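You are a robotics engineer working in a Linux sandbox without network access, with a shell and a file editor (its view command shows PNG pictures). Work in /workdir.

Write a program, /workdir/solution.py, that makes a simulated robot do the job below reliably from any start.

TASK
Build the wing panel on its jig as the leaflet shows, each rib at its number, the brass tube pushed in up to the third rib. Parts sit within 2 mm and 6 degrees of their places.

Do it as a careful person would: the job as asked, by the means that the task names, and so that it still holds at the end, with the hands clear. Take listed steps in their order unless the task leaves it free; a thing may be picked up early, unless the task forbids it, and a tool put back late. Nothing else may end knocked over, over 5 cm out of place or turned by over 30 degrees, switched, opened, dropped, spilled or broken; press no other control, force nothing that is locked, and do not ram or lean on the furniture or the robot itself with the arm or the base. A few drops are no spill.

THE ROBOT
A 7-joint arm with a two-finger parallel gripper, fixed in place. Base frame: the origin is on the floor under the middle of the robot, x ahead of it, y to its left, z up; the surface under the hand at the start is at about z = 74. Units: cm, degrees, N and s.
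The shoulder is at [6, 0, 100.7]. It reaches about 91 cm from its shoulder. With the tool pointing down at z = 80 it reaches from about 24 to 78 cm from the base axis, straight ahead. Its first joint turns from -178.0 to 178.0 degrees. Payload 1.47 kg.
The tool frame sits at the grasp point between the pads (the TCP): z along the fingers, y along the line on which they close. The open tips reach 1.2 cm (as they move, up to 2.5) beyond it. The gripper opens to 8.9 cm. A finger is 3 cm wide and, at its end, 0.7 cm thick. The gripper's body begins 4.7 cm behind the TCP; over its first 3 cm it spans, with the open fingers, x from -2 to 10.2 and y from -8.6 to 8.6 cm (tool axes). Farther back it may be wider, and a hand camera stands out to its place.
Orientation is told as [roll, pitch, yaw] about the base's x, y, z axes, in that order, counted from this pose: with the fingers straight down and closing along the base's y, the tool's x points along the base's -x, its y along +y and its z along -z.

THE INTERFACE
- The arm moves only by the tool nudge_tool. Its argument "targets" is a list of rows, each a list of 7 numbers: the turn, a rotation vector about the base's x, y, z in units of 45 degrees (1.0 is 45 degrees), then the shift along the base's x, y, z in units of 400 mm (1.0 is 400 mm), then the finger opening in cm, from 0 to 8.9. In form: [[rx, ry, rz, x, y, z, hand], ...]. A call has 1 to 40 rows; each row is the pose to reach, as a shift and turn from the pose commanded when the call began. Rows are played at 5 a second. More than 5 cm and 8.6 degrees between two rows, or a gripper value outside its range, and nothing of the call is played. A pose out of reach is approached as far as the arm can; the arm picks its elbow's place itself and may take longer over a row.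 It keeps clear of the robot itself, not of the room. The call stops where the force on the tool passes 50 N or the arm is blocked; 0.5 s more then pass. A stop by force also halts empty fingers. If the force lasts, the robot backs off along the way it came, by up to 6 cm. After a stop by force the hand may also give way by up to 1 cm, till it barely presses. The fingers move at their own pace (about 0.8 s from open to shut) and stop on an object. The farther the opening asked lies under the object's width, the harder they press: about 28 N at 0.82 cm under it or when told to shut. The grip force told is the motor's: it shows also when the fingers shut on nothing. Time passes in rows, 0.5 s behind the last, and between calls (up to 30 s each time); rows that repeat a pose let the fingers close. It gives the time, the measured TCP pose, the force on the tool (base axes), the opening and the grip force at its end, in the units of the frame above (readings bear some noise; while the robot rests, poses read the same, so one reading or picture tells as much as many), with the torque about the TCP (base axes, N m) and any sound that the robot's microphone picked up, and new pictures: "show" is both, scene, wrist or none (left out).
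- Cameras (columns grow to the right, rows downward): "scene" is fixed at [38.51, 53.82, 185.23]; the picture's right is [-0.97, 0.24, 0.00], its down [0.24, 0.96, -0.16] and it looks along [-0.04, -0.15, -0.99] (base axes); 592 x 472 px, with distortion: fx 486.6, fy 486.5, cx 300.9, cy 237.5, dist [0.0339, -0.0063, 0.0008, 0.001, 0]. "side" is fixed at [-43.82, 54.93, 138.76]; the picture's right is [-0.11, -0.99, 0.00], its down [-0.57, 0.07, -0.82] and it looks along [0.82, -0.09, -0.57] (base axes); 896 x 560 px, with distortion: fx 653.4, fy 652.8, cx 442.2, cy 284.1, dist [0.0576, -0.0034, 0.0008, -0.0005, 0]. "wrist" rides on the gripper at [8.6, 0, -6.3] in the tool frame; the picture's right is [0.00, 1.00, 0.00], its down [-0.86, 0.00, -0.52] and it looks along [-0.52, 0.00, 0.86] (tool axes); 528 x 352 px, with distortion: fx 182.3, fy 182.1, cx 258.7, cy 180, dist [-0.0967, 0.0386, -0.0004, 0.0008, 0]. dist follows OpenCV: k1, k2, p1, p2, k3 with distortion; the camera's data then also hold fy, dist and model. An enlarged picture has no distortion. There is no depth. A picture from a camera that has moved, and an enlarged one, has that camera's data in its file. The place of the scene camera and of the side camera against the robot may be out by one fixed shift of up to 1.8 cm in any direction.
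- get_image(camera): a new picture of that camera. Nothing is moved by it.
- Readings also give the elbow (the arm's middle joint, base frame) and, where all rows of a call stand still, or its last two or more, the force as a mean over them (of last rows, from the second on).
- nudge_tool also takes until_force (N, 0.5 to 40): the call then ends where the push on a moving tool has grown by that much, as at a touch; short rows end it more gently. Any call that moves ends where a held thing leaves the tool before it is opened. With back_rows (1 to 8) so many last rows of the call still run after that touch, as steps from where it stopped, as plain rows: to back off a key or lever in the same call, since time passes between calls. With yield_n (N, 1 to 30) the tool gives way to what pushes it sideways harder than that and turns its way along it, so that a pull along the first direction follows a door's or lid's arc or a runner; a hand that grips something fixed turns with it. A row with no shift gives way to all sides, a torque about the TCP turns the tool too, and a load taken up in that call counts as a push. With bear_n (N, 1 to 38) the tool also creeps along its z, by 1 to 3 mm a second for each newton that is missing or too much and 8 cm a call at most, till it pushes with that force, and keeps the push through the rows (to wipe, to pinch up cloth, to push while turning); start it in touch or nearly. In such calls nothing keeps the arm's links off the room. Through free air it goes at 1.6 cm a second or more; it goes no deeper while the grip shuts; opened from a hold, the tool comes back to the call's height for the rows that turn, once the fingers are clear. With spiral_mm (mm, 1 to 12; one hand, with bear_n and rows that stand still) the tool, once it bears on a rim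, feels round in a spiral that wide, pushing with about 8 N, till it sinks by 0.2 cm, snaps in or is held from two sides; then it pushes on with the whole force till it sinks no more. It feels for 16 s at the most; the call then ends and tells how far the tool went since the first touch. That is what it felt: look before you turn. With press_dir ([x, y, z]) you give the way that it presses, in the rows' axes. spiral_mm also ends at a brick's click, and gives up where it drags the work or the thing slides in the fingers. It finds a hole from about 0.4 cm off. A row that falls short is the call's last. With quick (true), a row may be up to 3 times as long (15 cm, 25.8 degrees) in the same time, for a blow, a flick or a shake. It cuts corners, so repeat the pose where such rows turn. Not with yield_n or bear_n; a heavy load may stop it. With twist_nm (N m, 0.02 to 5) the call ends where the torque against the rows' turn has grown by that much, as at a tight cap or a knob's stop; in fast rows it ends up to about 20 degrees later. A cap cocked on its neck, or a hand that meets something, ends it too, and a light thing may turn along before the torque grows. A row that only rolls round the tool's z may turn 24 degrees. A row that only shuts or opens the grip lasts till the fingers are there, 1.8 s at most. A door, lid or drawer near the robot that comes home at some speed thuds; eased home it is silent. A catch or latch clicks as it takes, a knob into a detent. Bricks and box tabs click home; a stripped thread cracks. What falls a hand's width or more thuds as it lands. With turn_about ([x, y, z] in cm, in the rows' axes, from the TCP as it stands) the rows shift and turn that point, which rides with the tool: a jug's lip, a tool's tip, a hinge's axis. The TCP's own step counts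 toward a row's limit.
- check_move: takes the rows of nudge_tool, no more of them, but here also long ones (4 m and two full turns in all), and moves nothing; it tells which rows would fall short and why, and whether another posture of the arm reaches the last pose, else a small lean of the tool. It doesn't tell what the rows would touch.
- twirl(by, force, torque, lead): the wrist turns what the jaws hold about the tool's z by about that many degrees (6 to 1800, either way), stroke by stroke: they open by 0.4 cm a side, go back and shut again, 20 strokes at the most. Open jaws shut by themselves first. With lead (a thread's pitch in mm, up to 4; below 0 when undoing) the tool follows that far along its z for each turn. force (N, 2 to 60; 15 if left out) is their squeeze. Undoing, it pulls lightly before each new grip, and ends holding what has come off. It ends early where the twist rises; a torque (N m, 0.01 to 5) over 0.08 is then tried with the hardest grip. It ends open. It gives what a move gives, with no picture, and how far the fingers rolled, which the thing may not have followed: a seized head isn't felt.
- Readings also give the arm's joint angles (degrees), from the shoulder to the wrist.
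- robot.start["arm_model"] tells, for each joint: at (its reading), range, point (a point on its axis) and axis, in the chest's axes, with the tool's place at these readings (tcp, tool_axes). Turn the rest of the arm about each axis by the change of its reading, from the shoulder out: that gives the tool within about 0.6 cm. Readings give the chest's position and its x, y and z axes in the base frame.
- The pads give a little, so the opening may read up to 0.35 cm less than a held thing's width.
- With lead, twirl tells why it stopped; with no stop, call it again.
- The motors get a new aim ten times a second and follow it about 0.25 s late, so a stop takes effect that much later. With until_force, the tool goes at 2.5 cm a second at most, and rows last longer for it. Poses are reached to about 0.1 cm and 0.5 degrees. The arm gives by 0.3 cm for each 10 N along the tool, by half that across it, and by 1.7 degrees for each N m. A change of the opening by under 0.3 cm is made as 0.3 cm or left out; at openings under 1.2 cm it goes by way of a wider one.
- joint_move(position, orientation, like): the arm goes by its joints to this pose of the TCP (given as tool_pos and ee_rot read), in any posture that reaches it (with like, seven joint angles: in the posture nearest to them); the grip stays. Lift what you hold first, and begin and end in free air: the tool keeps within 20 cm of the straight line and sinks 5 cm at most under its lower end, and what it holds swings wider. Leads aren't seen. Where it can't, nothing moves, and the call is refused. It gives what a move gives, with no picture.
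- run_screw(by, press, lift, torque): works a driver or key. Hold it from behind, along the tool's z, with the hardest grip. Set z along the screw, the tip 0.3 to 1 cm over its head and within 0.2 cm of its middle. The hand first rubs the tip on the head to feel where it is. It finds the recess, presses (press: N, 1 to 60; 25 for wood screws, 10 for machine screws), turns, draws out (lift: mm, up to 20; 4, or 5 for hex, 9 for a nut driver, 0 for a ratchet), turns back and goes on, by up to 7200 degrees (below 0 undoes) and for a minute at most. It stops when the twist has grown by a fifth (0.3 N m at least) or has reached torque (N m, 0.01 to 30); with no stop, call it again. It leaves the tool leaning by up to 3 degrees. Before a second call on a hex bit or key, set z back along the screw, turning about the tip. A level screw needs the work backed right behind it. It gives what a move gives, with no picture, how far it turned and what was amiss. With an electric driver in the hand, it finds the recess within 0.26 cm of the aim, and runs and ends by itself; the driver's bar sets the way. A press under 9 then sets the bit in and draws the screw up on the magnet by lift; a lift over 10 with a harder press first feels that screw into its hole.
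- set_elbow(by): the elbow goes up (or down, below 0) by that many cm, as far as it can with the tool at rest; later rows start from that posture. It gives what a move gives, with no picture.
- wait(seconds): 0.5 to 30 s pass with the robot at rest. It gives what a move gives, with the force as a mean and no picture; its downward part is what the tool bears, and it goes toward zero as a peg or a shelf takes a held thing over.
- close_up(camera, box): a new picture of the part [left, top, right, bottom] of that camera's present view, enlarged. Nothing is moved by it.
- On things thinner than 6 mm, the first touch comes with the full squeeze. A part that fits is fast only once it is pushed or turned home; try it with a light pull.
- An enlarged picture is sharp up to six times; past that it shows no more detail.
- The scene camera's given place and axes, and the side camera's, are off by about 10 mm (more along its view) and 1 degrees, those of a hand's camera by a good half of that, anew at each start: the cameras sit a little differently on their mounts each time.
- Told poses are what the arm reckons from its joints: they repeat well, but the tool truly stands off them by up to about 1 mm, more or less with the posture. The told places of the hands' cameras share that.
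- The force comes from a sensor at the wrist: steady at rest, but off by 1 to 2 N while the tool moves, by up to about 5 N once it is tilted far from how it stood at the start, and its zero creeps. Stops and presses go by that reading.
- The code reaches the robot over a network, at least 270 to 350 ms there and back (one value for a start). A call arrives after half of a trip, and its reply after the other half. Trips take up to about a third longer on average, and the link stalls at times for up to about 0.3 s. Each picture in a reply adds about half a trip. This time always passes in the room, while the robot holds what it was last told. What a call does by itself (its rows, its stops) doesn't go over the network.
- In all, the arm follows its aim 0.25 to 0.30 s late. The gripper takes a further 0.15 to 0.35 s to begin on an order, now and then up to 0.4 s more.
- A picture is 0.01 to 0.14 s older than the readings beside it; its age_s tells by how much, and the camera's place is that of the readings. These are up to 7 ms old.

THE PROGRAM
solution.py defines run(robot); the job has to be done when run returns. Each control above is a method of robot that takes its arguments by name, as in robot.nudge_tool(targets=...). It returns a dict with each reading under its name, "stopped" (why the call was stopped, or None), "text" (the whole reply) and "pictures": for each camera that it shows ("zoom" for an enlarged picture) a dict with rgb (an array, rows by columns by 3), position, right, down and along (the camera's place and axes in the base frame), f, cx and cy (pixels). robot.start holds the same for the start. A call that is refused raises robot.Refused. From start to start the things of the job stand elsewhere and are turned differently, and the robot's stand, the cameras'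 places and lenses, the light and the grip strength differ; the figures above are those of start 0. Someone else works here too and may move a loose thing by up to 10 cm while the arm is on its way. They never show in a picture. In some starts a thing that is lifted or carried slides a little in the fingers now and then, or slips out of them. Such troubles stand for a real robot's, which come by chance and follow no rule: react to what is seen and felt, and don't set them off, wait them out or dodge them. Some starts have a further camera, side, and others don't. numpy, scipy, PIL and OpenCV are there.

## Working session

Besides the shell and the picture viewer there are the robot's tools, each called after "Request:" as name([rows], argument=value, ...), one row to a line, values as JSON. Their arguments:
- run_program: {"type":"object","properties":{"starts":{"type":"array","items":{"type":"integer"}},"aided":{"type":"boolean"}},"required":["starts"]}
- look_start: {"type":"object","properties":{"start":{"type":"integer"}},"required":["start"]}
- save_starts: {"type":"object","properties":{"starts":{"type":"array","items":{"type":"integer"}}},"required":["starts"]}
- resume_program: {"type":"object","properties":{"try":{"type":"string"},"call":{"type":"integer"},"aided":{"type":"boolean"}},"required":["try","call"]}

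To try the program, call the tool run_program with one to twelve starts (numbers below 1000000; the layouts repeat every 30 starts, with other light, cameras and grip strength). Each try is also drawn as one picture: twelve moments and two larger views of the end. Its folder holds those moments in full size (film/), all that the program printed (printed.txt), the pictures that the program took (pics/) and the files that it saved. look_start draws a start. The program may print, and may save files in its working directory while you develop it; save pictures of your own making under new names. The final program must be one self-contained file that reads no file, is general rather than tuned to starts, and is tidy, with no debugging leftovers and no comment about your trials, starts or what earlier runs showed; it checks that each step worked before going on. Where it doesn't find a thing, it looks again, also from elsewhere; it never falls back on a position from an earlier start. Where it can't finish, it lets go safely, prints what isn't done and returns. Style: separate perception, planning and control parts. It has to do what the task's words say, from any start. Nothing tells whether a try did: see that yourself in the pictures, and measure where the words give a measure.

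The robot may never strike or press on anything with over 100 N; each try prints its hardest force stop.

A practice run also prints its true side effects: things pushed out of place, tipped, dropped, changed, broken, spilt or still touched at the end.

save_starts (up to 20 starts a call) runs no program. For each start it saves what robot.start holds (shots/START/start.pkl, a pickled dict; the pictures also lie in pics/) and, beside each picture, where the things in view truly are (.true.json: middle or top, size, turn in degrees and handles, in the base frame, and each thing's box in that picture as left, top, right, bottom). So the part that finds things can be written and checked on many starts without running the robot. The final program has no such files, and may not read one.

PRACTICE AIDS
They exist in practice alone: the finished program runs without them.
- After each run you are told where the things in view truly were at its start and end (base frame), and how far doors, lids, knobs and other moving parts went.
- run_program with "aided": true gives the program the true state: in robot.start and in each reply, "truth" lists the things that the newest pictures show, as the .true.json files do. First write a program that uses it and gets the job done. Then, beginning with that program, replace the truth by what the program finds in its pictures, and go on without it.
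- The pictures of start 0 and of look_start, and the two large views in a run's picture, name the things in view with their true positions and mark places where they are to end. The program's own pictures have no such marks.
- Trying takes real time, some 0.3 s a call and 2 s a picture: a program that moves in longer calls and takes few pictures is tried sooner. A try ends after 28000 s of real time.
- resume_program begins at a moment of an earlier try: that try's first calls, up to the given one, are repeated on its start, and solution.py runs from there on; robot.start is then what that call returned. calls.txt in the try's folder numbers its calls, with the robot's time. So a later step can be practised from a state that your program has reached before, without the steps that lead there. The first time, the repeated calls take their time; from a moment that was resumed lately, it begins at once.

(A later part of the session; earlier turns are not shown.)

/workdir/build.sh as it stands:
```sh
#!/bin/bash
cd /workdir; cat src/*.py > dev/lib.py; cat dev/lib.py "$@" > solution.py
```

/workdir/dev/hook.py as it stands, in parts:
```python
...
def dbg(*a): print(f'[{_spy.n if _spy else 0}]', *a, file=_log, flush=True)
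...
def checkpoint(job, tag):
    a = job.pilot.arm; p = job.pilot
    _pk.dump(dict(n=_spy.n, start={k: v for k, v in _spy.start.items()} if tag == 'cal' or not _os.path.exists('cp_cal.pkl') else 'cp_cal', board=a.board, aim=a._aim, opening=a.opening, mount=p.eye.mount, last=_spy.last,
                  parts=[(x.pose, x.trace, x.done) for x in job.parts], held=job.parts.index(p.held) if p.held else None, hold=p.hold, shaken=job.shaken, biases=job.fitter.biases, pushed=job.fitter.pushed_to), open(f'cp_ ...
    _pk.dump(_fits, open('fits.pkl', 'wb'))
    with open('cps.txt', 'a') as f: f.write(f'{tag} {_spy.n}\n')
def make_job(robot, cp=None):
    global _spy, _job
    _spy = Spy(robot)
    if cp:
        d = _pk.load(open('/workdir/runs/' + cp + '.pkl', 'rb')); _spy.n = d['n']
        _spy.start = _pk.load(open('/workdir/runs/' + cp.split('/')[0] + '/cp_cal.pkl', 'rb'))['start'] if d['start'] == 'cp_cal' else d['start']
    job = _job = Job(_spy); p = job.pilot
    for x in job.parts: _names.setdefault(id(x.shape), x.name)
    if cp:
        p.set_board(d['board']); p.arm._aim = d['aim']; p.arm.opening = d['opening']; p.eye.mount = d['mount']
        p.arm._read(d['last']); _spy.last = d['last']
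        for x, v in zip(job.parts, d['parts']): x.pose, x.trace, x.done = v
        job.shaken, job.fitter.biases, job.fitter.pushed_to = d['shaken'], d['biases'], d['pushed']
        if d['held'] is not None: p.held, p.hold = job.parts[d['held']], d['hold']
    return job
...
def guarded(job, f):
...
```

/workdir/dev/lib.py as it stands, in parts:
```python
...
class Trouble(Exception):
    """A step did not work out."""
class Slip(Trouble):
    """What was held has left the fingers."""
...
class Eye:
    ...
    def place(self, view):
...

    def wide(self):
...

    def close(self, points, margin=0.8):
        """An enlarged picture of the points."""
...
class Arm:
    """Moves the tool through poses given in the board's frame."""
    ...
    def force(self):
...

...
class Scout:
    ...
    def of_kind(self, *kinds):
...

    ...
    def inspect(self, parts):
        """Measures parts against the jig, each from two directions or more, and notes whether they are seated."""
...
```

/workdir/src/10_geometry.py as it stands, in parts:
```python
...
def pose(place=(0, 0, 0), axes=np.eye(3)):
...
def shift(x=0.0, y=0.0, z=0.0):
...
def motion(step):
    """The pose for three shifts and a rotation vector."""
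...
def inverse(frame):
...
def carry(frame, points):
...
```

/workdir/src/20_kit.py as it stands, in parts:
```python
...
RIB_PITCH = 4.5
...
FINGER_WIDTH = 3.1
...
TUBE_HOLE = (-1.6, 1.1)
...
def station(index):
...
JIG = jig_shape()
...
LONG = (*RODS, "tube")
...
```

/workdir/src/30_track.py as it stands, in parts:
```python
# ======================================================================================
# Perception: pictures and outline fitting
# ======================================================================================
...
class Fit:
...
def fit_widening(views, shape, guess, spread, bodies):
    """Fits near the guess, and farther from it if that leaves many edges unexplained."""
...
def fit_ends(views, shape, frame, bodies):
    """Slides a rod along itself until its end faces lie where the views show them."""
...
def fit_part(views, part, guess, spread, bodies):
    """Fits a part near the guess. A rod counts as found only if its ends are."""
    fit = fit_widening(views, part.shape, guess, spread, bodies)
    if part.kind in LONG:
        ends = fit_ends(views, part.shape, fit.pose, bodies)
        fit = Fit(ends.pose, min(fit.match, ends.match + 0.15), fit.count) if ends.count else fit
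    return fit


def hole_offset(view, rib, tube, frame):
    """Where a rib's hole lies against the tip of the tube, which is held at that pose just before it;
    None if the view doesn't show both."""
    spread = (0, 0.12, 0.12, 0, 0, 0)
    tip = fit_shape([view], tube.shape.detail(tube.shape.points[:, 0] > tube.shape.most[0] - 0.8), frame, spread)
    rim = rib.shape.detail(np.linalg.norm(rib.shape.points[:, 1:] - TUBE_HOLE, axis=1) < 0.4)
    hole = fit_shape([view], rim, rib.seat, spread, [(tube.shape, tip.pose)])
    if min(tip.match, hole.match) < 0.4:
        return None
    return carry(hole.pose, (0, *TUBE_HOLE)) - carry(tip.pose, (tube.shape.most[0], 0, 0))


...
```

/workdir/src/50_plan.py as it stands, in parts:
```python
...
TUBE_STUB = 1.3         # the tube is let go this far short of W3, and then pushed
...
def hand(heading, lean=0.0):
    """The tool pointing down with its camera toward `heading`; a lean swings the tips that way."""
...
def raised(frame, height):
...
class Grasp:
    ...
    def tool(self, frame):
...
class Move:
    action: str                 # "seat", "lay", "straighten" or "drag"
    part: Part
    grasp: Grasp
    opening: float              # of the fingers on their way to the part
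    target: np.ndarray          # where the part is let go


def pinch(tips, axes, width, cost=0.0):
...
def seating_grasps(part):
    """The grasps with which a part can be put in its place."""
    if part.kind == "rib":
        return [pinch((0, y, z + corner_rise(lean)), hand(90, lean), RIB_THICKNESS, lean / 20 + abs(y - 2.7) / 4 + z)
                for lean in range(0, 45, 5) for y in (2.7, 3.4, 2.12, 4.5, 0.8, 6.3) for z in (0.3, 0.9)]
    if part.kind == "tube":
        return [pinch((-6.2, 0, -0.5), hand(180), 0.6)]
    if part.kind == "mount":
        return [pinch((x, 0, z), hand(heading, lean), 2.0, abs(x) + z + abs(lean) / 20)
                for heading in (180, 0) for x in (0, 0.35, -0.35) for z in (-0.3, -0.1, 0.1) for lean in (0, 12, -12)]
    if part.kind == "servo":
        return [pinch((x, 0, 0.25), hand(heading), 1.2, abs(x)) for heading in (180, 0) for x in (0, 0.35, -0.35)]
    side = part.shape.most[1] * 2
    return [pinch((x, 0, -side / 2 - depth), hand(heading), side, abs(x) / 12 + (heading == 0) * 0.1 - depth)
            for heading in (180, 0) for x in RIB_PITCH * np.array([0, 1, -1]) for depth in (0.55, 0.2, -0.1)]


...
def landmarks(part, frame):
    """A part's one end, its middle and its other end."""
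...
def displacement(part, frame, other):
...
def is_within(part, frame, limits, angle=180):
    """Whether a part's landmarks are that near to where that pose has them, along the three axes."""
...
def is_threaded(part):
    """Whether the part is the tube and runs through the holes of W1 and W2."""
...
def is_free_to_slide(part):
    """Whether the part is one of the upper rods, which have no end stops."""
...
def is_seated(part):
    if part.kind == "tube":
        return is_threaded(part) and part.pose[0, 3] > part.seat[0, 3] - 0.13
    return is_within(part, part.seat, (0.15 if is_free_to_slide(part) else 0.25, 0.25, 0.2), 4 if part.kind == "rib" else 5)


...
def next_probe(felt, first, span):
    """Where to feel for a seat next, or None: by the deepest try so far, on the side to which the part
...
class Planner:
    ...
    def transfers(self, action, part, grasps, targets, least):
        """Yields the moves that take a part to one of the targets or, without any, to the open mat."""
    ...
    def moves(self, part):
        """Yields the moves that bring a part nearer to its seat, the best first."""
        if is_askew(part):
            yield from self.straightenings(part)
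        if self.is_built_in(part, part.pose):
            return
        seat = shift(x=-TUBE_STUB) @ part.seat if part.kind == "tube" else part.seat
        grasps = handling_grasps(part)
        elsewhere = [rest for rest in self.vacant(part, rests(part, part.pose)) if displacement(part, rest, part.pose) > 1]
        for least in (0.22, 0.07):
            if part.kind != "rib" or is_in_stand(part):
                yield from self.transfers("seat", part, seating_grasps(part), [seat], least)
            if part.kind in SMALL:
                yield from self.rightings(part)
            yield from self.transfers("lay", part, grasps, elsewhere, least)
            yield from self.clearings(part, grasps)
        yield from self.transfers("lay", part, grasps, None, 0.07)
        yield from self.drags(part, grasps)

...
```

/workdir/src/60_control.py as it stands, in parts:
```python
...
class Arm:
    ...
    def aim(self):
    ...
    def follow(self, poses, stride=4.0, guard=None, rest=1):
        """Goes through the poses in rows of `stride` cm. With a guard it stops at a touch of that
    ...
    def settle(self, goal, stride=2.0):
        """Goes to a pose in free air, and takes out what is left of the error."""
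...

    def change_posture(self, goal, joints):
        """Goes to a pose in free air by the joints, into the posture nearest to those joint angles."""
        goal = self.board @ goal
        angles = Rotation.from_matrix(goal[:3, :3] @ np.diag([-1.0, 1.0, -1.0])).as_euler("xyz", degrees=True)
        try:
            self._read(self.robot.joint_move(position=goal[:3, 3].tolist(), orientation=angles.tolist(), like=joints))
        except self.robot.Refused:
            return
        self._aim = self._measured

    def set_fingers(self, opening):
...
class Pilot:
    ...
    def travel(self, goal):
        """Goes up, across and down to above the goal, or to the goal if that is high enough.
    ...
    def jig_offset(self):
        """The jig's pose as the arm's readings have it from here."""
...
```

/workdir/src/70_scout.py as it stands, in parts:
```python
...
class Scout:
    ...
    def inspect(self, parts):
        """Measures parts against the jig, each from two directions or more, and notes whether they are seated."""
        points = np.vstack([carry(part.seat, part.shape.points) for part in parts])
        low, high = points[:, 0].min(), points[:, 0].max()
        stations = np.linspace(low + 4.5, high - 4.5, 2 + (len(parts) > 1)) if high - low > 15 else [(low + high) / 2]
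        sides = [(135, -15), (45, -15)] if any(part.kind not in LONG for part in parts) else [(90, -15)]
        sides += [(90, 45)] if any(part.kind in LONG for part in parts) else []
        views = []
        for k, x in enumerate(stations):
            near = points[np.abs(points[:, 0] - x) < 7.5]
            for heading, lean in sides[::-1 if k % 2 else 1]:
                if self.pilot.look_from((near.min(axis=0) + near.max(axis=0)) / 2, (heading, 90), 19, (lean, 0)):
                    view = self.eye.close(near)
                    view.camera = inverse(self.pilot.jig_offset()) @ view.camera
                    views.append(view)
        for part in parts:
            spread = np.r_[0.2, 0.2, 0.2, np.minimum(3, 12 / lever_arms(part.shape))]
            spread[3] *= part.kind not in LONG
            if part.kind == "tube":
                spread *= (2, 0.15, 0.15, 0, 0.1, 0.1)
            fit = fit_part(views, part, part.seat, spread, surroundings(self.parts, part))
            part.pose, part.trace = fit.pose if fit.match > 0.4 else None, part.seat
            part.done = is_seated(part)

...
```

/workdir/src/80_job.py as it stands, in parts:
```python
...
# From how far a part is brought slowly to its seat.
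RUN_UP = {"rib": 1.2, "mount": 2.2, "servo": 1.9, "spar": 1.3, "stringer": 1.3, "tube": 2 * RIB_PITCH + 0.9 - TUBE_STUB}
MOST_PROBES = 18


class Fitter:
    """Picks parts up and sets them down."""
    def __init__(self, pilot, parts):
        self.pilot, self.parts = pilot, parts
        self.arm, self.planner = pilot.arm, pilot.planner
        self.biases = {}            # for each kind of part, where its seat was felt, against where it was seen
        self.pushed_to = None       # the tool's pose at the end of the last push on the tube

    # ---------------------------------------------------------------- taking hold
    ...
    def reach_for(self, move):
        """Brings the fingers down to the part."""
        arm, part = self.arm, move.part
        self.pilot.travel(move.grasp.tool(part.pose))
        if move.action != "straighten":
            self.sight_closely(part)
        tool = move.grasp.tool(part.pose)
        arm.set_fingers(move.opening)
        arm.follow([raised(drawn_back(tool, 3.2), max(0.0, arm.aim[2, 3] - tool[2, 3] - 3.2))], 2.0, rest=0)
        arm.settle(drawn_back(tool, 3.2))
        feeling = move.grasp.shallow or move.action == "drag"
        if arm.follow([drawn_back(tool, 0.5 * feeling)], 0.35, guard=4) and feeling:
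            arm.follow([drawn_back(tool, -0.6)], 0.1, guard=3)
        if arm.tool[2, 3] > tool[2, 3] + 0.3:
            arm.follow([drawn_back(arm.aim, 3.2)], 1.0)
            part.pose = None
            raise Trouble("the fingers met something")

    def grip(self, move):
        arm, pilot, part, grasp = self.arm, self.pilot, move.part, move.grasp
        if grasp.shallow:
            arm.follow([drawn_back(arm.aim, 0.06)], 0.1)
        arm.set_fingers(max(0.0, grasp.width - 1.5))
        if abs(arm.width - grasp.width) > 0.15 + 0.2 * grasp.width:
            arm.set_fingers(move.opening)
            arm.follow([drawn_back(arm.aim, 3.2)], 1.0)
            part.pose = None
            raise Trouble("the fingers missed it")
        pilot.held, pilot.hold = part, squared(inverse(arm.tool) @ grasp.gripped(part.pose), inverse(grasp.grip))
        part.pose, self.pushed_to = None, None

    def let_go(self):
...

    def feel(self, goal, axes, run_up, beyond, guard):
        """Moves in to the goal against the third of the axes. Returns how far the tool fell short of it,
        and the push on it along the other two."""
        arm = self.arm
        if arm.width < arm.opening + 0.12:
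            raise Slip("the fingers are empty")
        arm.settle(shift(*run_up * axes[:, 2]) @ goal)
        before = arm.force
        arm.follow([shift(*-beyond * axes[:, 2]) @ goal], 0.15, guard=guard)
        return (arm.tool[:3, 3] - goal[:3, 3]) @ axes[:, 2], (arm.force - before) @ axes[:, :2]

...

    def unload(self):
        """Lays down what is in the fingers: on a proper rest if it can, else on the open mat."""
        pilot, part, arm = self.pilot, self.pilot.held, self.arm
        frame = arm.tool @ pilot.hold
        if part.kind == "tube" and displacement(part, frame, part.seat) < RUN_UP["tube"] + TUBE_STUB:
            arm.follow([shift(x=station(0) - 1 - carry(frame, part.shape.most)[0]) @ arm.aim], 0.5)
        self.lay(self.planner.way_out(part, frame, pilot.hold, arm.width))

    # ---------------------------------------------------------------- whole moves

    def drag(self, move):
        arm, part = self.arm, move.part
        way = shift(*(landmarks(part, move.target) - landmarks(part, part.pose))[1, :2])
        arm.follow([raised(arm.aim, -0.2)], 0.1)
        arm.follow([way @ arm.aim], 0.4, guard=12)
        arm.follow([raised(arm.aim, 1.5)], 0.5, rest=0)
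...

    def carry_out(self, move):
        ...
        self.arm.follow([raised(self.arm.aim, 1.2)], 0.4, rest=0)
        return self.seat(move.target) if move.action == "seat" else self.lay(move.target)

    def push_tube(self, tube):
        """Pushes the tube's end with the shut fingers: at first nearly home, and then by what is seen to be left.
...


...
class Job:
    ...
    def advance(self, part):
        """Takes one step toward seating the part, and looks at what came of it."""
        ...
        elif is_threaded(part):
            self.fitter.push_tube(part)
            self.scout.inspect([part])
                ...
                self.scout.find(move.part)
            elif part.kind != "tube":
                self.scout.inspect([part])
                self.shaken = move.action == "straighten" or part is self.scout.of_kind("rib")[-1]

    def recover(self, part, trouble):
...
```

View /workdir/v/m.png

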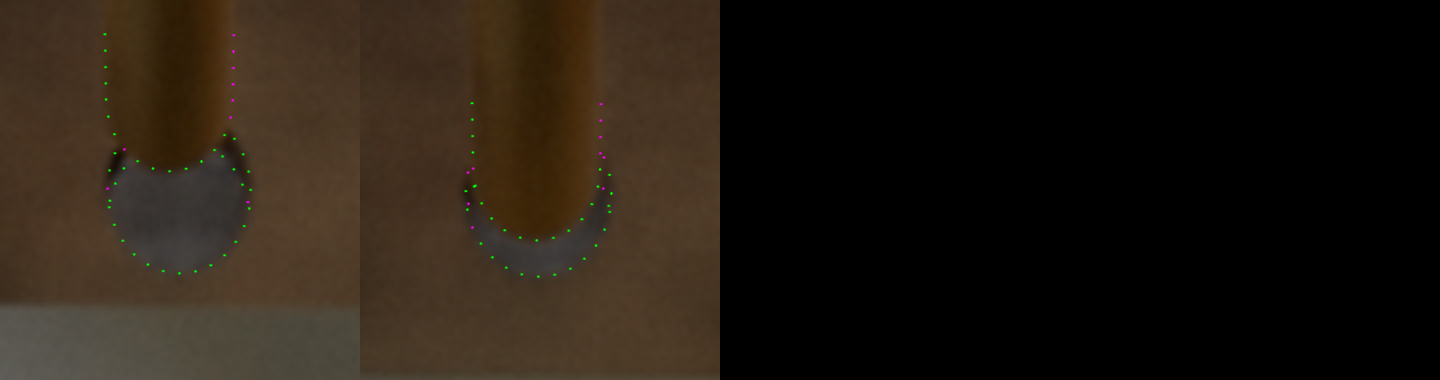

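```bash
cd /workdir && python3 - <<'E'
p='src/30_track.py'; s=open(p).read()
s=s.replace("tube.shape.most[0] - 0.8), frame","tube.shape.most[0] - 0.4), frame").replace("if min(tip.match, hole.match) < 0.4:","if min(tip.match, hole.match) < 0.3:")
s=s.replace('''    fit = fit_widening(views, part.shape, guess, spread, bodies)
    if part.kind in LONG:
        ends = fit_ends(views, part.shape, fit.pose, bodies)
        fit = Fit(ends.pose, min(fit.match, ends.match + 0.15), fit.count) if ends.count else fit
    return fit
''','''    if part.kind not in LONG:
        return fit_widening(views, part.shape, guess, spread, bodies)
    fit = fit_widening(views, part.shape, guess, np.r_[0, spread[1:]], bodies)
    ends = fit_ends(views, part.shape, fit.pose, bodies)
    return Fit(ends.pose, min(fit.match, ends.match + 0.15), fit.count) if ends.count else fit
''')
open(p,'w').write(s)

p='src/60_control.py'; s=open(p).read()
s=s.replace('''    def change_posture(''','''    def steer(self, point, place, guard):
        """Takes a point that rides with the tool along x to the place, in short steps that each take
        out the error so far. Returns False at a touch."""
        start = carry(self.tool, point)[0]
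        stops = np.linspace(start, place[0], 2 + int(abs(place[0] - start) / 0.35))[1:]
        return all(self.follow([shift(*(x, *place[1:]) - carry(self.tool, point)) @ self.aim], guard=guard) for x in stops)

    def change_posture(''')
open(p,'w').write(s)

p='src/50_plan.py'; s=open(p).read()
s=s.replace('''    if part.kind == "tube":
        return is_threaded(part) and part.pose[0, 3] > part.seat[0, 3] - 0.13
''','''    if part.kind == "tube":
        return is_within(part, part.seat, (0.3, 0.4, 0.4))
''')
s=s.replace('''(0.15 if is_free_to_slide(part) else 0.25, 0.25, 0.2)''','''(0.15 if is_free_to_slide(part) else 0.3, 0.25, 0.2)''')
open(p,'w').write(s)

p='src/80_job.py'; s=open(p).read()
s=s.replace('''RUN_UP = {"rib": 1.2, "mount": 2.2, "servo": 1.9, "spar": 1.3, "stringer": 1.3, "tube": 2 * RIB_PITCH + 0.9 - TUBE_STUB}
MOST_PROBES = 18
''','''RUN_UP = {"rib": 1.2, "mount": 2.2, "servo": 1.9, "spar": 1.3, "stringer": 1.3}
MOST_PROBES = 18
BUTT = np.array([JIG.least[0], 4.6, 1.2])       # the spot on the jig's side that is touched to gauge x
''')
s=s.replace('''        self.pushed_to = None       # the tool's pose at the end of the last push on the tube
''','''        self.regrips = 0            # how often the tube was put back for not being in line
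''')
s=s.replace("        part.pose, self.pushed_to = None, None\n","        part.pose = None\n")
a=s.index("    def feel(self"); b=s.index("    def unload")
s=s[:a]+'''    def feel(self, goal, run_up, guard):
        """Goes down to the goal and on, till it touches. Returns how far the tool fell short of the goal,
        and the sideways push on it."""
        arm = self.arm
        if arm.width < arm.opening + 0.12:
            raise Slip("the fingers are empty")
        arm.settle(raised(goal, run_up))
        before = arm.force
        arm.follow([raised(goal, -1)], 0.15, guard=guard)
        return arm.tool[2, 3] - goal[2, 3], (arm.force - before)[:2]

    def feel_into(self, place, run_up, guard, first, span):
        """Lowers the held part to the place, trying beside it where it doesn't go in. Returns
        how far beside it the place was found, or None."""
        felt = []
        while len(felt) < MOST_PROBES and (probe := next_probe(felt, first, span)) is not None:
            goal = shift(*probe) @ place @ inverse(self.pilot.hold)
            short, push = self.feel(goal, run_up, guard)
            if short < 0.33:
                return probe + 0.03 * np.clip(push, -2, 2)
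            felt.append((probe, short, push))
            self.arm.follow([raised(goal, run_up)], 0.6, rest=0)
        return None

    def seat(self, target):
        pilot, part = self.pilot, self.pilot.held
        pilot.travel(raised(target, RUN_UP[part.kind]) @ inverse(pilot.hold))
        span = (0 if is_free_to_slide(part) else 4, 4)
        bias = self.biases.get(part.kind, np.zeros(2)) * np.sign(span)
        found = self.feel_into(pilot.jig_offset() @ target, RUN_UP[part.kind], 6, bias, span)
        if found is None:
            raise Trouble("it did not go in")
        self.biases[part.kind] = np.clip((bias + found) / 2, -0.1, 0.1)
        self.let_go()

    def lay(self, target):
        goal = target @ inverse(self.pilot.hold)
        self.pilot.travel(raised(goal, 1.5))
        if self.feel_into(target, 1.5, 4, np.zeros(2), (2, 0)) is None:
            self.feel(goal, 1.5, 4)
        self.let_go()

'''+s[b:]
s=s.replace('''        if part.kind == "tube" and displacement(part, frame, part.seat) < RUN_UP["tube"] + TUBE_STUB:
''','''        if part.kind == "tube" and carry(frame, part.shape.most)[0] > station(0) - 1 and displacement(part, frame, part.seat) < 10:
''')
a=s.index("    def push_tube"); b=s.index("# ======================================================================================\n# The job")
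s=s[:a].rstrip()+"\n\n\n"+s[b:]
s=s.replace('''    # ---------------------------------------------------------------- whole moves
''','''    # ---------------------------------------------------------------- the tube

    def butt(self, tool):
        """Touches the jig's side with the tube's tip, or with the shut fingers. Returns how much sooner
        than at that pose of the tool it is met."""
        arm, before = self.arm, shift(x=-0.7) @ tool
        self.pilot.travel(before)
        if not self.pilot.held:
            arm.set_fingers(0)
        if not arm.follow([before], 0.4, guard=4):
            raise Trouble("the fingers met something")
        arm.follow([shift(x=0.5) @ tool], 0.06, guard=3)
        short = tool[0, 3] - arm.tool[0, 3]
        arm.follow([shift(x=-0.7) @ arm.aim], 0.3, rest=0)
        if abs(short) > 0.42:
            raise Trouble("the jig's side was not where it should be")
        return short

    def thread(self, target):
        """Feeds the tube through W1 and W2 by sight. If it rubs, the ribs tilt and drag the rods along."""
        pilot, arm, tube, rib = self.pilot, self.arm, self.pilot.held, self.parts[1]
        half = tube.shape.most[0]
        pilot.hold = pilot.hold @ shift(x=self.butt(shift(*BUTT) @ shift(x=-half) @ inverse(pilot.hold)))
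        tip, hole = carry(pilot.hold, (half, 0, 0)), carry(rib.seat, (0, *TUBE_HOLE))
        for x in (BUTT[0] - 0.7, hole[0] - 2.5):
            arm.follow([shift(x - half, *hole[1:]) @ inverse(pilot.hold)], 0.6)
        for distance in (1.1, 0.7):
            arm.steer(tip, hole - (distance, 0, 0), 3)
            view = pilot.eye.close(hole, 0.5)
            offset = hole_offset(view, rib, tube, view.tool @ pilot.hold)
            if (offset is None or np.abs(offset[1:]).max() > 0.25) and self.regrips < 2:
                self.regrips += 1
                raise Trouble("it is not in line with the hole")
            if offset is not None:
                hole[1:] = (carry(arm.tool, tip) + offset)[1:]
        if not arm.steer(tip, (target[0, 3] + half, *hole[1:]), 3):
            raise Trouble("it did not go through the holes")
        self.let_go()

    def push_home(self, tube):
        """Pushes the tube's end with the shut fingers, by measure: a push up to a stop would tilt W3."""
        def pushing(spot):
            return pinch(spot - np.array([FINGER_WIDTH / 2, 0, 0.5]), hand(180), 0).grip

        arm = self.arm
        short = self.butt(pushing(BUTT))
        goal = shift(x=-short - 0.04) @ pushing(landmarks(tube, tube.seat)[0])
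        behind = shift(x=tube.pose[0, 3] - tube.seat[0, 3] - 0.7) @ goal
        arm.follow([shift(x=min(0.0, behind[0, 3] - arm.aim[0, 3])) @ arm.aim, behind], 0.5)
        arm.steer((0, 0, 0), goal[:3, 3], 3)
        arm.follow([shift(x=-1) @ arm.aim], 0.5)

    # ---------------------------------------------------------------- whole moves
''')
s=s.replace('''        return self.seat(move.target) if move.action == "seat" else self.lay(move.target)
''','''        return {"seat": self.seat, "thread": self.thread, "lay": self.lay}[move.action](move.target)
''')
s=s.replace("self.fitter.push_tube(part)","self.fitter.push_home(part)")
s=s.replace('''            elif part.kind != "tube":
                self.scout.inspect([part])
                self.shaken = move.action == "straighten" or part is self.scout.of_kind("rib")[-1]
''','''            elif move.action == "seat":
                self.scout.inspect([part])
            self.shaken = move.action in ("straighten", "thread") or part is self.scout.of_kind("rib")[-1]
''')
open(p,'w').write(s)

p='src/50_plan.py'; s=open(p).read()
s=s.replace('''    action: str                 # "seat", "lay", "straighten" or "drag"''','''    action: str                 # "seat", "thread", "lay", "straighten" or "drag"''')
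s=s.replace('''        seat = shift(x=-TUBE_STUB) @ part.seat if part.kind == "tube" else part.seat
''','''        action, seat = ("thread", shift(x=-TUBE_STUB) @ part.seat) if part.kind == "tube" else ("seat", part.seat)
''').replace('''self.transfers("seat", part, seating_grasps(part), [seat], least)''','''self.transfers(action, part, seating_grasps(part), [seat], least)''')
open(p,'w').write(s)
h=open('dev/hook.py').read()
h=h.replace(", pushed=job.fitter.pushed_to","").replace("job.shaken, job.fitter.biases, job.fitter.pushed_to = d['shaken'], d['biases'], d['pushed']","job.shaken, job.fitter.biases = d['shaken'], d['biases']")
h+='''_ho0 = hole_offset
def hole_offset(*a):
    r = _ho0(*a); dbg('  HOLE', r); return r
_bu0 = Fitter.butt
def _butt(s, t):
    r = _bu0(s, t); dbg('  BUTT', round(r, 3)); return r
Fitter.butt = _butt
'''
open('dev/hook.py','w').write(h)
E
sed -n '/    def advance/,/    def recover/p' src/80_job.py
```

```text
    def advance(self, part):
        """Takes one step toward seating the part, and looks at what came of it."""
        self.pilot.unwind()
        for lost in self.parts:
            if lost.pose is None and (lost is part or lost.trace is not None):
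                self.scout.find(lost)
        if self.shaken:
            self.scout.review()
            self.shaken = False
        elif is_threaded(part):
            self.fitter.push_home(part)
            self.scout.inspect([part])
        else:
            move = self.next_move(part)
            self.fitter.carry_out(move)
            if move.action in ("lay", "drag"):
                self.scout.find(move.part)
            elif move.action == "seat":
                self.scout.inspect([part])
            self.shaken = move.action in ("straighten", "thread") or part is self.scout.of_kind("rib")[-1]

    def recover(self, part, trouble):
```

```bash
cd /workdir && python3 - <<'E'
p='src/80_job.py'; s=open(p).read()
s=s.replace('''            elif move.action == "seat":
''','''            elif move.action != "thread":
''')
open(p,'w').write(s)
E
cat > dev/e2.py <<'E'
def run(robot):
    job = make_job(robot, '015_start3/cp_14_1'); p=job.pilot
    p.eye.mount = p.eye.mount @ motion(np.r_[0,0,0,np.degrees(.5/182),-np.degrees(.5/182),0])
    f0 = Arm.follow
    def f(s, poses, *a, **k):
        r = f0(s, poses, *a, **k)
        if s.tool[2,3] < 8 and s.tool[0,3] > -29.5:
            if s.tool[0,3] > -28.3: p.eye.wide()
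            dbg('  at', carry(s.tool@p.hold,(6,0,0)) if p.held else s.tool[:3,3], 'f', s.force.round(1))
        return r
    Arm.follow = f
    def go():
        for k in range(3): job.advance(job.parts[-1])
    guarded(job, go)
E
./build.sh dev/hook.py dev/aid.py dev/e2.py
```

```text
(no output)
```

Request:
resume_program(try="015_start3", call=543, aided=true)

```text
start 3: the program ran to its end; ended at 1203 s after 146 calls; force stops 0; side effects: none; picture: runs/018_start3/film.png
truly, at the start (base frame, cm): panel rib middle [59.1, 24.2, 77.3], turned -45.0 degrees; panel rib middle [15.5, 67.4, 77.3], turned -45.0 degrees; panel rib middle [7.8, 74.5, 77.3], turned -45.0 degrees; panel rib middle [65.7, 16.1, 77.3], turned -45.0 degrees; panel rib middle [18.3, 62.9, 77.3], turned -45.0 degrees; panel rib middle [61.5, 19.2, 77.3], turned -45.0 degrees; panel rib middle [10.5, 69.7, 77.3], turned -45.0 degrees; panel rib middle [53.6, 26.0, 77.3], turned -45.0 degrees; spruce spar middle [22.5, 31.0, 77.0], turned -45.0 degrees; spruce spar middle [24.7, 33.2, 77.0], turned -45.0 degrees; carbon stringer middle [26.9, 35.4, 76.9], turned -45.0 degrees; carbon stringer middle [29.1, 37.6, 76.9], turned -45.0 degrees; servo mount middle [66.4, 27.9, 76.0], turned 46.0 degrees; aileron servo middle [54.2, 6.2, 76.9], turned -70.0 degrees; joiner tube middle [2.8, 56.6, 76.9], turned -45.0 degrees; wing board middle [33.2, 41.7, 75.5], turned -45.0 degrees
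truly, at the end (base frame, cm): panel rib middle [27.3, 58.0, 79.3], turned -45.0 degrees; panel rib middle [30.2, 54.6, 79.3], turned -45.0 degrees; panel rib middle [33.1, 51.1, 79.3], turned -45.0 degrees; panel rib middle [36.0, 47.7, 79.3], turned -45.0 degrees; panel rib middle [38.9, 44.2, 79.3], turned -45.0 degrees; panel rib middle [41.9, 40.8, 79.3], turned -45.0 degrees; panel rib middle [44.8, 37.3, 79.3], turned -45.0 degrees; panel rib middle [47.7, 33.9, 79.3], turned -45.0 degrees; spruce spar middle [35.6, 44.1, 80.2], turned -45.0 degrees; spruce spar middle [35.5, 44.1, 78.4], turned -45.0 degrees; carbon stringer middle [33.4, 41.9, 79.9], turned -45.0 degrees; carbon stringer middle [38.6, 47.1, 79.4], turned -45.0 degrees; servo mount middle [37.1, 45.5, 79.0], turned 135.0 degrees; aileron servo middle [37.2, 45.5, 79.6], turned -45.0 degrees; joiner tube middle [25.3, 52.1, 79.1], turned -46.0 degrees; wing board middle [33.2, 41.7, 75.5], turned -45.0 degrees
undone: []
```

```bash
cd /workdir && grep -v "jig_offset\|fit#\|TRUTH inspected OK rib W[4-8]" runs/018_start3/debug.txt | cut -c1-130 | sed -n 5,90p;  grep "inspect" runs/018_start3/debug.txt | grep "fit#" | grep "tube\|W1\|W2\|W3\|stringer\|spar" | cut -c1-130
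```

```text
[559]   WATCH joiner tube 12.0 [-26.01   4.53   1.22] -> [-25.58   4.53   1.22] tilt 15 -> 15
[559]   move TOUCH at [-31.9    4.55   3.27] togo [0.75 0.05 0.  ] f [-0.8  0.4 -0.1] w 0.56
[560]   WATCH joiner tube 12.0 [-25.58   4.53   1.22] -> [-26.22   4.6    1.22] tilt 15 -> 15
[560]   BUTT 0.253
[563]   WATCH joiner tube 12.0 [-24.3    1.7    3.72] -> [-23.95   1.63   3.72] tilt 15 -> 15
[564]   WATCH joiner tube 12.0 [-23.95   1.63   3.72] -> [-23.6    1.71   3.72] tilt 15 -> 15
[565]   WATCH joiner tube 12.0 [-23.6    1.71   3.72] -> [-23.17   1.71   3.72] tilt 15 -> 15
[566]   WATCH joiner tube 12.0 [-23.17   1.71   3.72] -> [-22.89   1.71   3.72] tilt 15 -> 15
[566]   at [-16.88   1.76   3.67] f [-0.1  0.4  0. ]
[567]   HOLE [ 1.08 -0.14  0.09]
[568]   WATCH joiner tube 12.0 [-22.89   1.71   3.72] -> [-22.61   1.57   3.82] tilt 15 -> 15
[568]   at [-16.61   1.58   3.75] f [-0.   0.6  0. ]
[569]   at [-16.52   1.68   3.73] f [-0.   0.6  0.1]
[570]   HOLE [ 0.75 -0.03  0.01]
[571]   WATCH joiner tube 12.0 [-22.61   1.57   3.82] -> [-22.18   1.57   3.82] tilt 15 -> 15
[571]   at [-16.16   1.58   3.79] f [-0.4  0.4  0.1]
[572]   WATCH joiner tube 12.0 [-22.18   1.57   3.82] -> [-21.9    1.71   3.82] tilt 15 -> 15
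[573]   at [-15.83   1.69   3.78] f [-0.3  0.6  0.3]
[574]   WATCH joiner tube 12.0 [-21.9    1.71   3.82] -> [-21.54   1.64   3.72] tilt 15 -> 15
[575]   at [-15.5    1.67   3.73] f [-0.4  0.6  0.1]
[576]   WATCH joiner tube 12.0 [-21.54   1.64   3.72] -> [-21.19   1.57   3.72] tilt 15 -> 15
[577]   at [-15.12   1.64   3.69] f [-0.1  0.6  0.1]
[578]   WATCH panel rib 17.1 [-15.76   7.17   3.82] -> [-15.76   7.17   3.82] tilt 0 -> 2
[578]   WATCH joiner tube 12.0 [-21.19   1.57   3.72] -> [-20.84   1.64   3.82] tilt 15 -> 15
[579]   at [-14.79   1.61   3.79] f [-0.3  0.7 -0.2]
[580]   WATCH joiner tube 12.0 [-20.84   1.64   3.82] -> [-20.48   1.57   3.72] tilt 15 -> 15
[581]   at [-14.44   1.66   3.67] f [-0.3  0.6  0.1]
[582]   WATCH joiner tube 12.0 [-20.48   1.57   3.72] -> [-20.13   1.64   3.82] tilt 15 -> 15
[583]   at [-14.06   1.66   3.77] f [-0.2  0.5  0. ]
[584]   WATCH panel rib 17.1 [-15.76   7.17   3.82] -> [-15.76   7.17   3.82] tilt 2 -> 5
[584]   WATCH joiner tube 12.0 [-20.13   1.64   3.82] -> [-19.85   1.64   3.82] tilt 15 -> 15
[585]   at [-13.8    1.6    3.75] f [-0.2  0.6 -0.1]
[586]   WATCH panel rib 17.1 [-15.76   7.17   3.82] -> [-15.76   7.17   3.82] tilt 5 -> 3
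[586]   WATCH joiner tube 12.0 [-19.85   1.64   3.82] -> [-19.42   1.64   3.82] tilt 15 -> 15
[587]   at [-13.43   1.66   3.77] f [-0.4  0.7  0.2]
[588]   WATCH joiner tube 12.0 [-19.42   1.64   3.82] -> [-19.07   1.71   3.82] tilt 15 -> 15
[589]   at [-13.06   1.7    3.76] f [-0.1  0.4  0. ]
[590]   WATCH joiner tube 12.0 [-19.07   1.71   3.82] -> [-18.65   1.57   3.72] tilt 15 -> 15
[591]   at [-12.64   1.63   3.71] f [-0.1  0.7  0. ]
[592]   WATCH joiner tube 12.0 [-18.65   1.57   3.72] -> [-18.36   1.57   3.72] tilt 15 -> 15
[593]   at [-12.39   1.59   3.72] f [-0.1  0.6  0.3]
[594]   WATCH joiner tube 12.0 [-18.36   1.57   3.72] -> [-18.08   1.58   3.72] tilt 15 -> 15
[595]   at [-12.03   1.62   3.72] f [-0.   0.7  0.1]
[596]   WATCH panel rib 11.8 [15.71  4.61  3.82] -> [15.71  4.61  3.82] tilt 0 -> 2
[596]   WATCH joiner tube 12.0 [-18.08   1.58   3.72] -> [-17.73   1.65   3.82] tilt 15 -> 15
[597]   at [-11.65   1.66   3.78] f [-0.1  0.7  0. ]
[598]   WATCH joiner tube 12.0 [-17.73   1.65   3.82] -> [-17.44   1.65   3.82] tilt 15 -> 15
[599]   at [-11.38   1.66   3.77] f [-0.1  0.6  0.1]
[600]   WATCH panel rib 11.8 [15.71  4.61  3.82] -> [15.71  4.61  3.82] tilt 2 -> 0
[600]   WATCH joiner tube 12.0 [-17.44   1.65   3.82] -> [-16.95   1.58   3.72] tilt 15 -> 15
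[601]   at [-10.91   1.67   3.66] f [-0.3  0.6  0.1]
[602]   WATCH joiner tube 12.0 [-16.95   1.58   3.72] -> [-16.67   1.58   3.82] tilt 15 -> 15
[603]   at [-10.61   1.62   3.75] f [-0.3  0.4  0. ]
[604]   WATCH panel rib 17.1 [-15.76   7.17   3.82] -> [-15.76   7.17   3.82] tilt 3 -> 1
[604]   WATCH joiner tube 12.0 [-16.67   1.58   3.82] -> [-16.38   1.58   3.82] tilt 15 -> 15
[605]   at [-10.32   1.65   3.76] f [-0.   0.6  0. ]
[606]   WATCH joiner tube 12.0 [-16.38   1.58   3.82] -> [-16.03   1.65   3.82] tilt 15 -> 15
[607]   at [-9.93  1.68  3.74] f [-0.3  0.8  0.2]
[608]   WATCH joiner tube 12.0 [-16.03   1.65   3.82] -> [-15.68   1.58   3.72] tilt 15 -> 15
[609]   at [-9.64  1.62  3.72] f [-0.1  0.7  0.1]
[610]   WATCH joiner tube 12.0 [-15.68   1.58   3.72] -> [-15.25   1.58   3.82] tilt 15 -> 15
[611]   at [-9.18  1.63  3.82] f [-0.   0.8  0. ]
[612]   WATCH joiner tube 12.0 [-15.25   1.58   3.82] -> [-14.9    1.65   3.72] tilt 15 -> 15
[613]   at [-8.87  1.63  3.69] f [-0.   0.7  0.2]
[614]   WATCH joiner tube 12.0 [-14.9    1.65   3.72] -> [-14.61   1.65   3.82] tilt 15 -> 15
[615]   at [-8.59  1.68  3.78] f [-0.4  0.6  0.1]
[616]   WATCH panel rib 17.1 [-15.76   7.17   3.82] -> [-15.76   7.17   3.82] tilt 1 -> 4
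[616]   WATCH joiner tube 12.0 [-14.61   1.65   3.82] -> [-14.26   1.58   3.82] tilt 15 -> 15
[617]   at [-8.22  1.64  3.75] f [-0.2  0.6  0.1]
[618]   WATCH joiner tube 12.0 [-14.26   1.58   3.82] -> [-14.26   1.58   3.62] tilt 15 -> 15
[618] == joiner tube step 0 clock 1072.8 cpu 2 joints [ 28.  59.  67.  93. -58.  69. -26.]
[646]   TRUTH inspected BAD lower spar [ 0.04 -0.27 -0.09] tilt 0 yaw -45.0 ft [78.1, 78.7] at [-0.1  3.2  2.9]
[646]   TRUTH inspected OK rib W1 [-0.12 -0.11  0.08] tilt 3 yaw -45.0 ft [78.1, 80.5] at [-15.8   7.2   3.8]
[646]   TRUTH inspected OK rib W2 [-0.07 -0.07  0.08] tilt 0 yaw -45.0 ft [78.1, 80.5] at [-11.3   6.8   3.8]
[646]   TRUTH inspected OK rib W3 [-0.05 -0.12  0.08] tilt 0 yaw -45.0 ft [78.1, 80.5] at [-6.8  6.4  3.8]
[646]   TRUTH inspected OK servo mount [-0.05 -0.13  0.02] tilt 0 yaw 135.0 ft [78.5, 79.6] at [0.  5.3 3.5]
[646]   TRUTH inspected OK servo [-0.01 -0.08  0.11] tilt 0 yaw -45.0 ft [78.2, 81.0] at [0.1 5.4 4.1]
[646]   TRUTH inspected OK rear stringer [-0.05 -0.05  0.05] tilt 0 yaw -45.0 ft [79.1, 79.6] at [-0.1  7.5  3.9]
[646]   TRUTH inspected OK front stringer [ 0.01 -0.1   0.12] tilt 0 yaw -45.0 ft [79.6, 80.1] at [-0.   0.1  4.4]
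[646]   TRUTH inspected OK upper spar [-0.03 -0.07  0.08] tilt 0 yaw -45.0 ft [79.9, 80.5] at [-0.1  3.2  4.7]
[658]   TRUTH inspected OK lower spar [-0.14 -0.17  0.06] tilt 0 yaw -45.0 ft [78.1, 78.7] at [-0.1  3.2  2.9]
[658] == joiner tube step 0 clock 1156.5 cpu 27 joints [  5.  48.  56.  82. -35.  85.  19.]
[662]   at [-21.74   4.6    3.18] f [-0.2  0.9  0.3]
[663]   move TOUCH at [-21.08   4.65   3.25] togo [ 0.53 -0.05 -0.05] f [-0.7  0.6  0.3] w 0.0
[664]   at [-21.08   4.65   3.25] f [-0.7  0.6  0.3]
[666]   at [-21.72   4.59   3.12] f [-0.1  0.8  0.4]
[646]   fit#15 wide/inspect lower spar d [ 0.    0.14  0.11  0.    0.3  -0.34] m 0.74 1660
[646]   fit#17 wide/inspect rib W1 d [ 0.03  0.02 -0.05 -0.12  3.49 -0.02] m 0.71 903
[646]   fit#18 wide/inspect rib W2 d [ 0.03  0.02 -0.06 -0.03  0.35  0.2 ] m 0.64 1398
[646]   fit#19 wide/inspect rib W2 d [ 0.03  0.02 -0.06 -0.03  0.33  0.19] m 0.64 1399
[646]   fit#20 wide/inspect rib W3 d [ 0.    0.02 -0.04 -0.24  0.58 -0.12] m 0.62 1432
[646]   fit#21 wide/inspect rib W3 d [ 0.    0.02 -0.04 -0.32  0.58 -0.11] m 0.63 1432
[646]   fit#35 wide/inspect rear stringer d [-0.    0.03  0.02  0.   -0.01 -0.09] m 0.67 3120
[646]   fit#36 wide/inspect rear stringer d [-0.    0.03  0.02  0.   -0.   -0.09] m 0.67 3120
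[646]   fit#38 wide/inspect rear stringer d [-0.    0.03 -0.05  0.   -0.02 -0.09] m 0.77 2390
[646]   fit#40 wide/inspect lower spar d [ 0.    0.01 -0.08 -0.   -0.1  -0.03] m 0.78 2962
[658]   fit#46 wide/inspect lower spar d [ 0.    0.03 -0.04  0.    0.03 -0.04] m 0.72 678
[689]   fit#50 wide/inspect joiner tube d [-0.    0.04 -0.01  0.    0.02  0.05] m 0.29 250
[689]   fit#51 wide/inspect joiner tube d [-0.    0.09 -0.08 -0.    0.05 -1.05] m 0.61 252
```

```bash
cd /workdir && grep -v "jig_offset\|fit#\|TRUTH inspected OK rib W[4-8]" runs/018_start3/debug.txt | cut -c1-130 | sed -n '91,$p' | grep -v "WATCH joiner"; python3 - <<'E'
p='src/60_control.py'; s=open(p).read()
a=s.index("    def steer("); b=s.index("    def change_posture")
s=s[:a]+'''    def steer(self, point, place, guard):
        """Takes a point that rides with the tool along x to the place, in short steps that each take
        out some of the error so far. Returns False at a touch."""
        start = carry(self.tool, point)[0]
        for x in np.linspace(start, place[0], 2 + int(abs(place[0] - start) / 0.6))[1:]:
            error = (x, *place[1:]) - carry(self.tool, point)
            if not self.follow([shift(*error * (1, 0.4, 0.4)) @ self.aim], 0.3, guard):
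                return False
        return True

'''+s[b:]
open(p,'w').write(s)
p='src/70_scout.py'; s=open(p).read()
s=s.replace("spread *= (2, 0.15, 0.15, 0, 0.1, 0.1)","spread *= (1, 0.3, 0.2, 0, 0.2, 0.3)")
open(p,'w').write(s)
p='src/80_job.py'; s=open(p).read()
a=s.index("        for distance in (1.1, 0.7):"); b=s.index("        if not arm.steer(tip, (target")
s=s[:a]+'''        for distance in (1.1, 0.8, 0.5):
            arm.steer(tip, hole - (distance, 0, 0), 3)
            view = pilot.eye.close(hole, 0.5)
            offset = hole_offset(view, rib, tube, view.tool @ pilot.hold)
            if (offset is None or np.abs(offset[1:]).max() > 0.3) and self.regrips < 2:
                self.regrips += 1
                raise Trouble("it is not in line with the hole")
            if offset is not None:
                change = (carry(arm.tool, tip) + offset - hole) * (0, 1, 1)
                hole += change
                arm.follow([shift(*change) @ arm.aim], rest=0)
'''+s[b:]
open(p,'w').write(s)
E
```

```text
[666]   BUTT 0.027
[668]   at [-22.48   1.67   5.68] f [0.1 0.6 0.1]
[670]   at [-22.17   1.75   5.66] f [-0.2  0.9  0.3]
[672]   at [-21.84   1.68   5.72] f [-0.4  0.6  0.2]
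[674]   at [-21.5    1.67   5.73] f [-0.4  0.8  0.5]
[676]   at [-21.14   1.69   5.58] f [-0.1  0.9  0.4]
[677]   WATCH panel rib 17.1 [-15.76   7.17   3.82] -> [-15.76   7.17   3.82] tilt 4 -> 2
[678]   at [-20.84   1.76   5.78] f [-0.   0.4  0.1]
[680]   at [-20.55   1.73   5.69] f [-0.1  0.5  0.5]
[682]   at [-21.51   1.67   5.68] f [-0.   0.6  0.4]
[689]   TRUTH inspected OK joiner tube [-0.11 -0.2  -0.  ] tilt 15 yaw -46.0 ft [78.8, 79.5] at [-13.    1.6   3.6]
[689] PRINT undone: []
```

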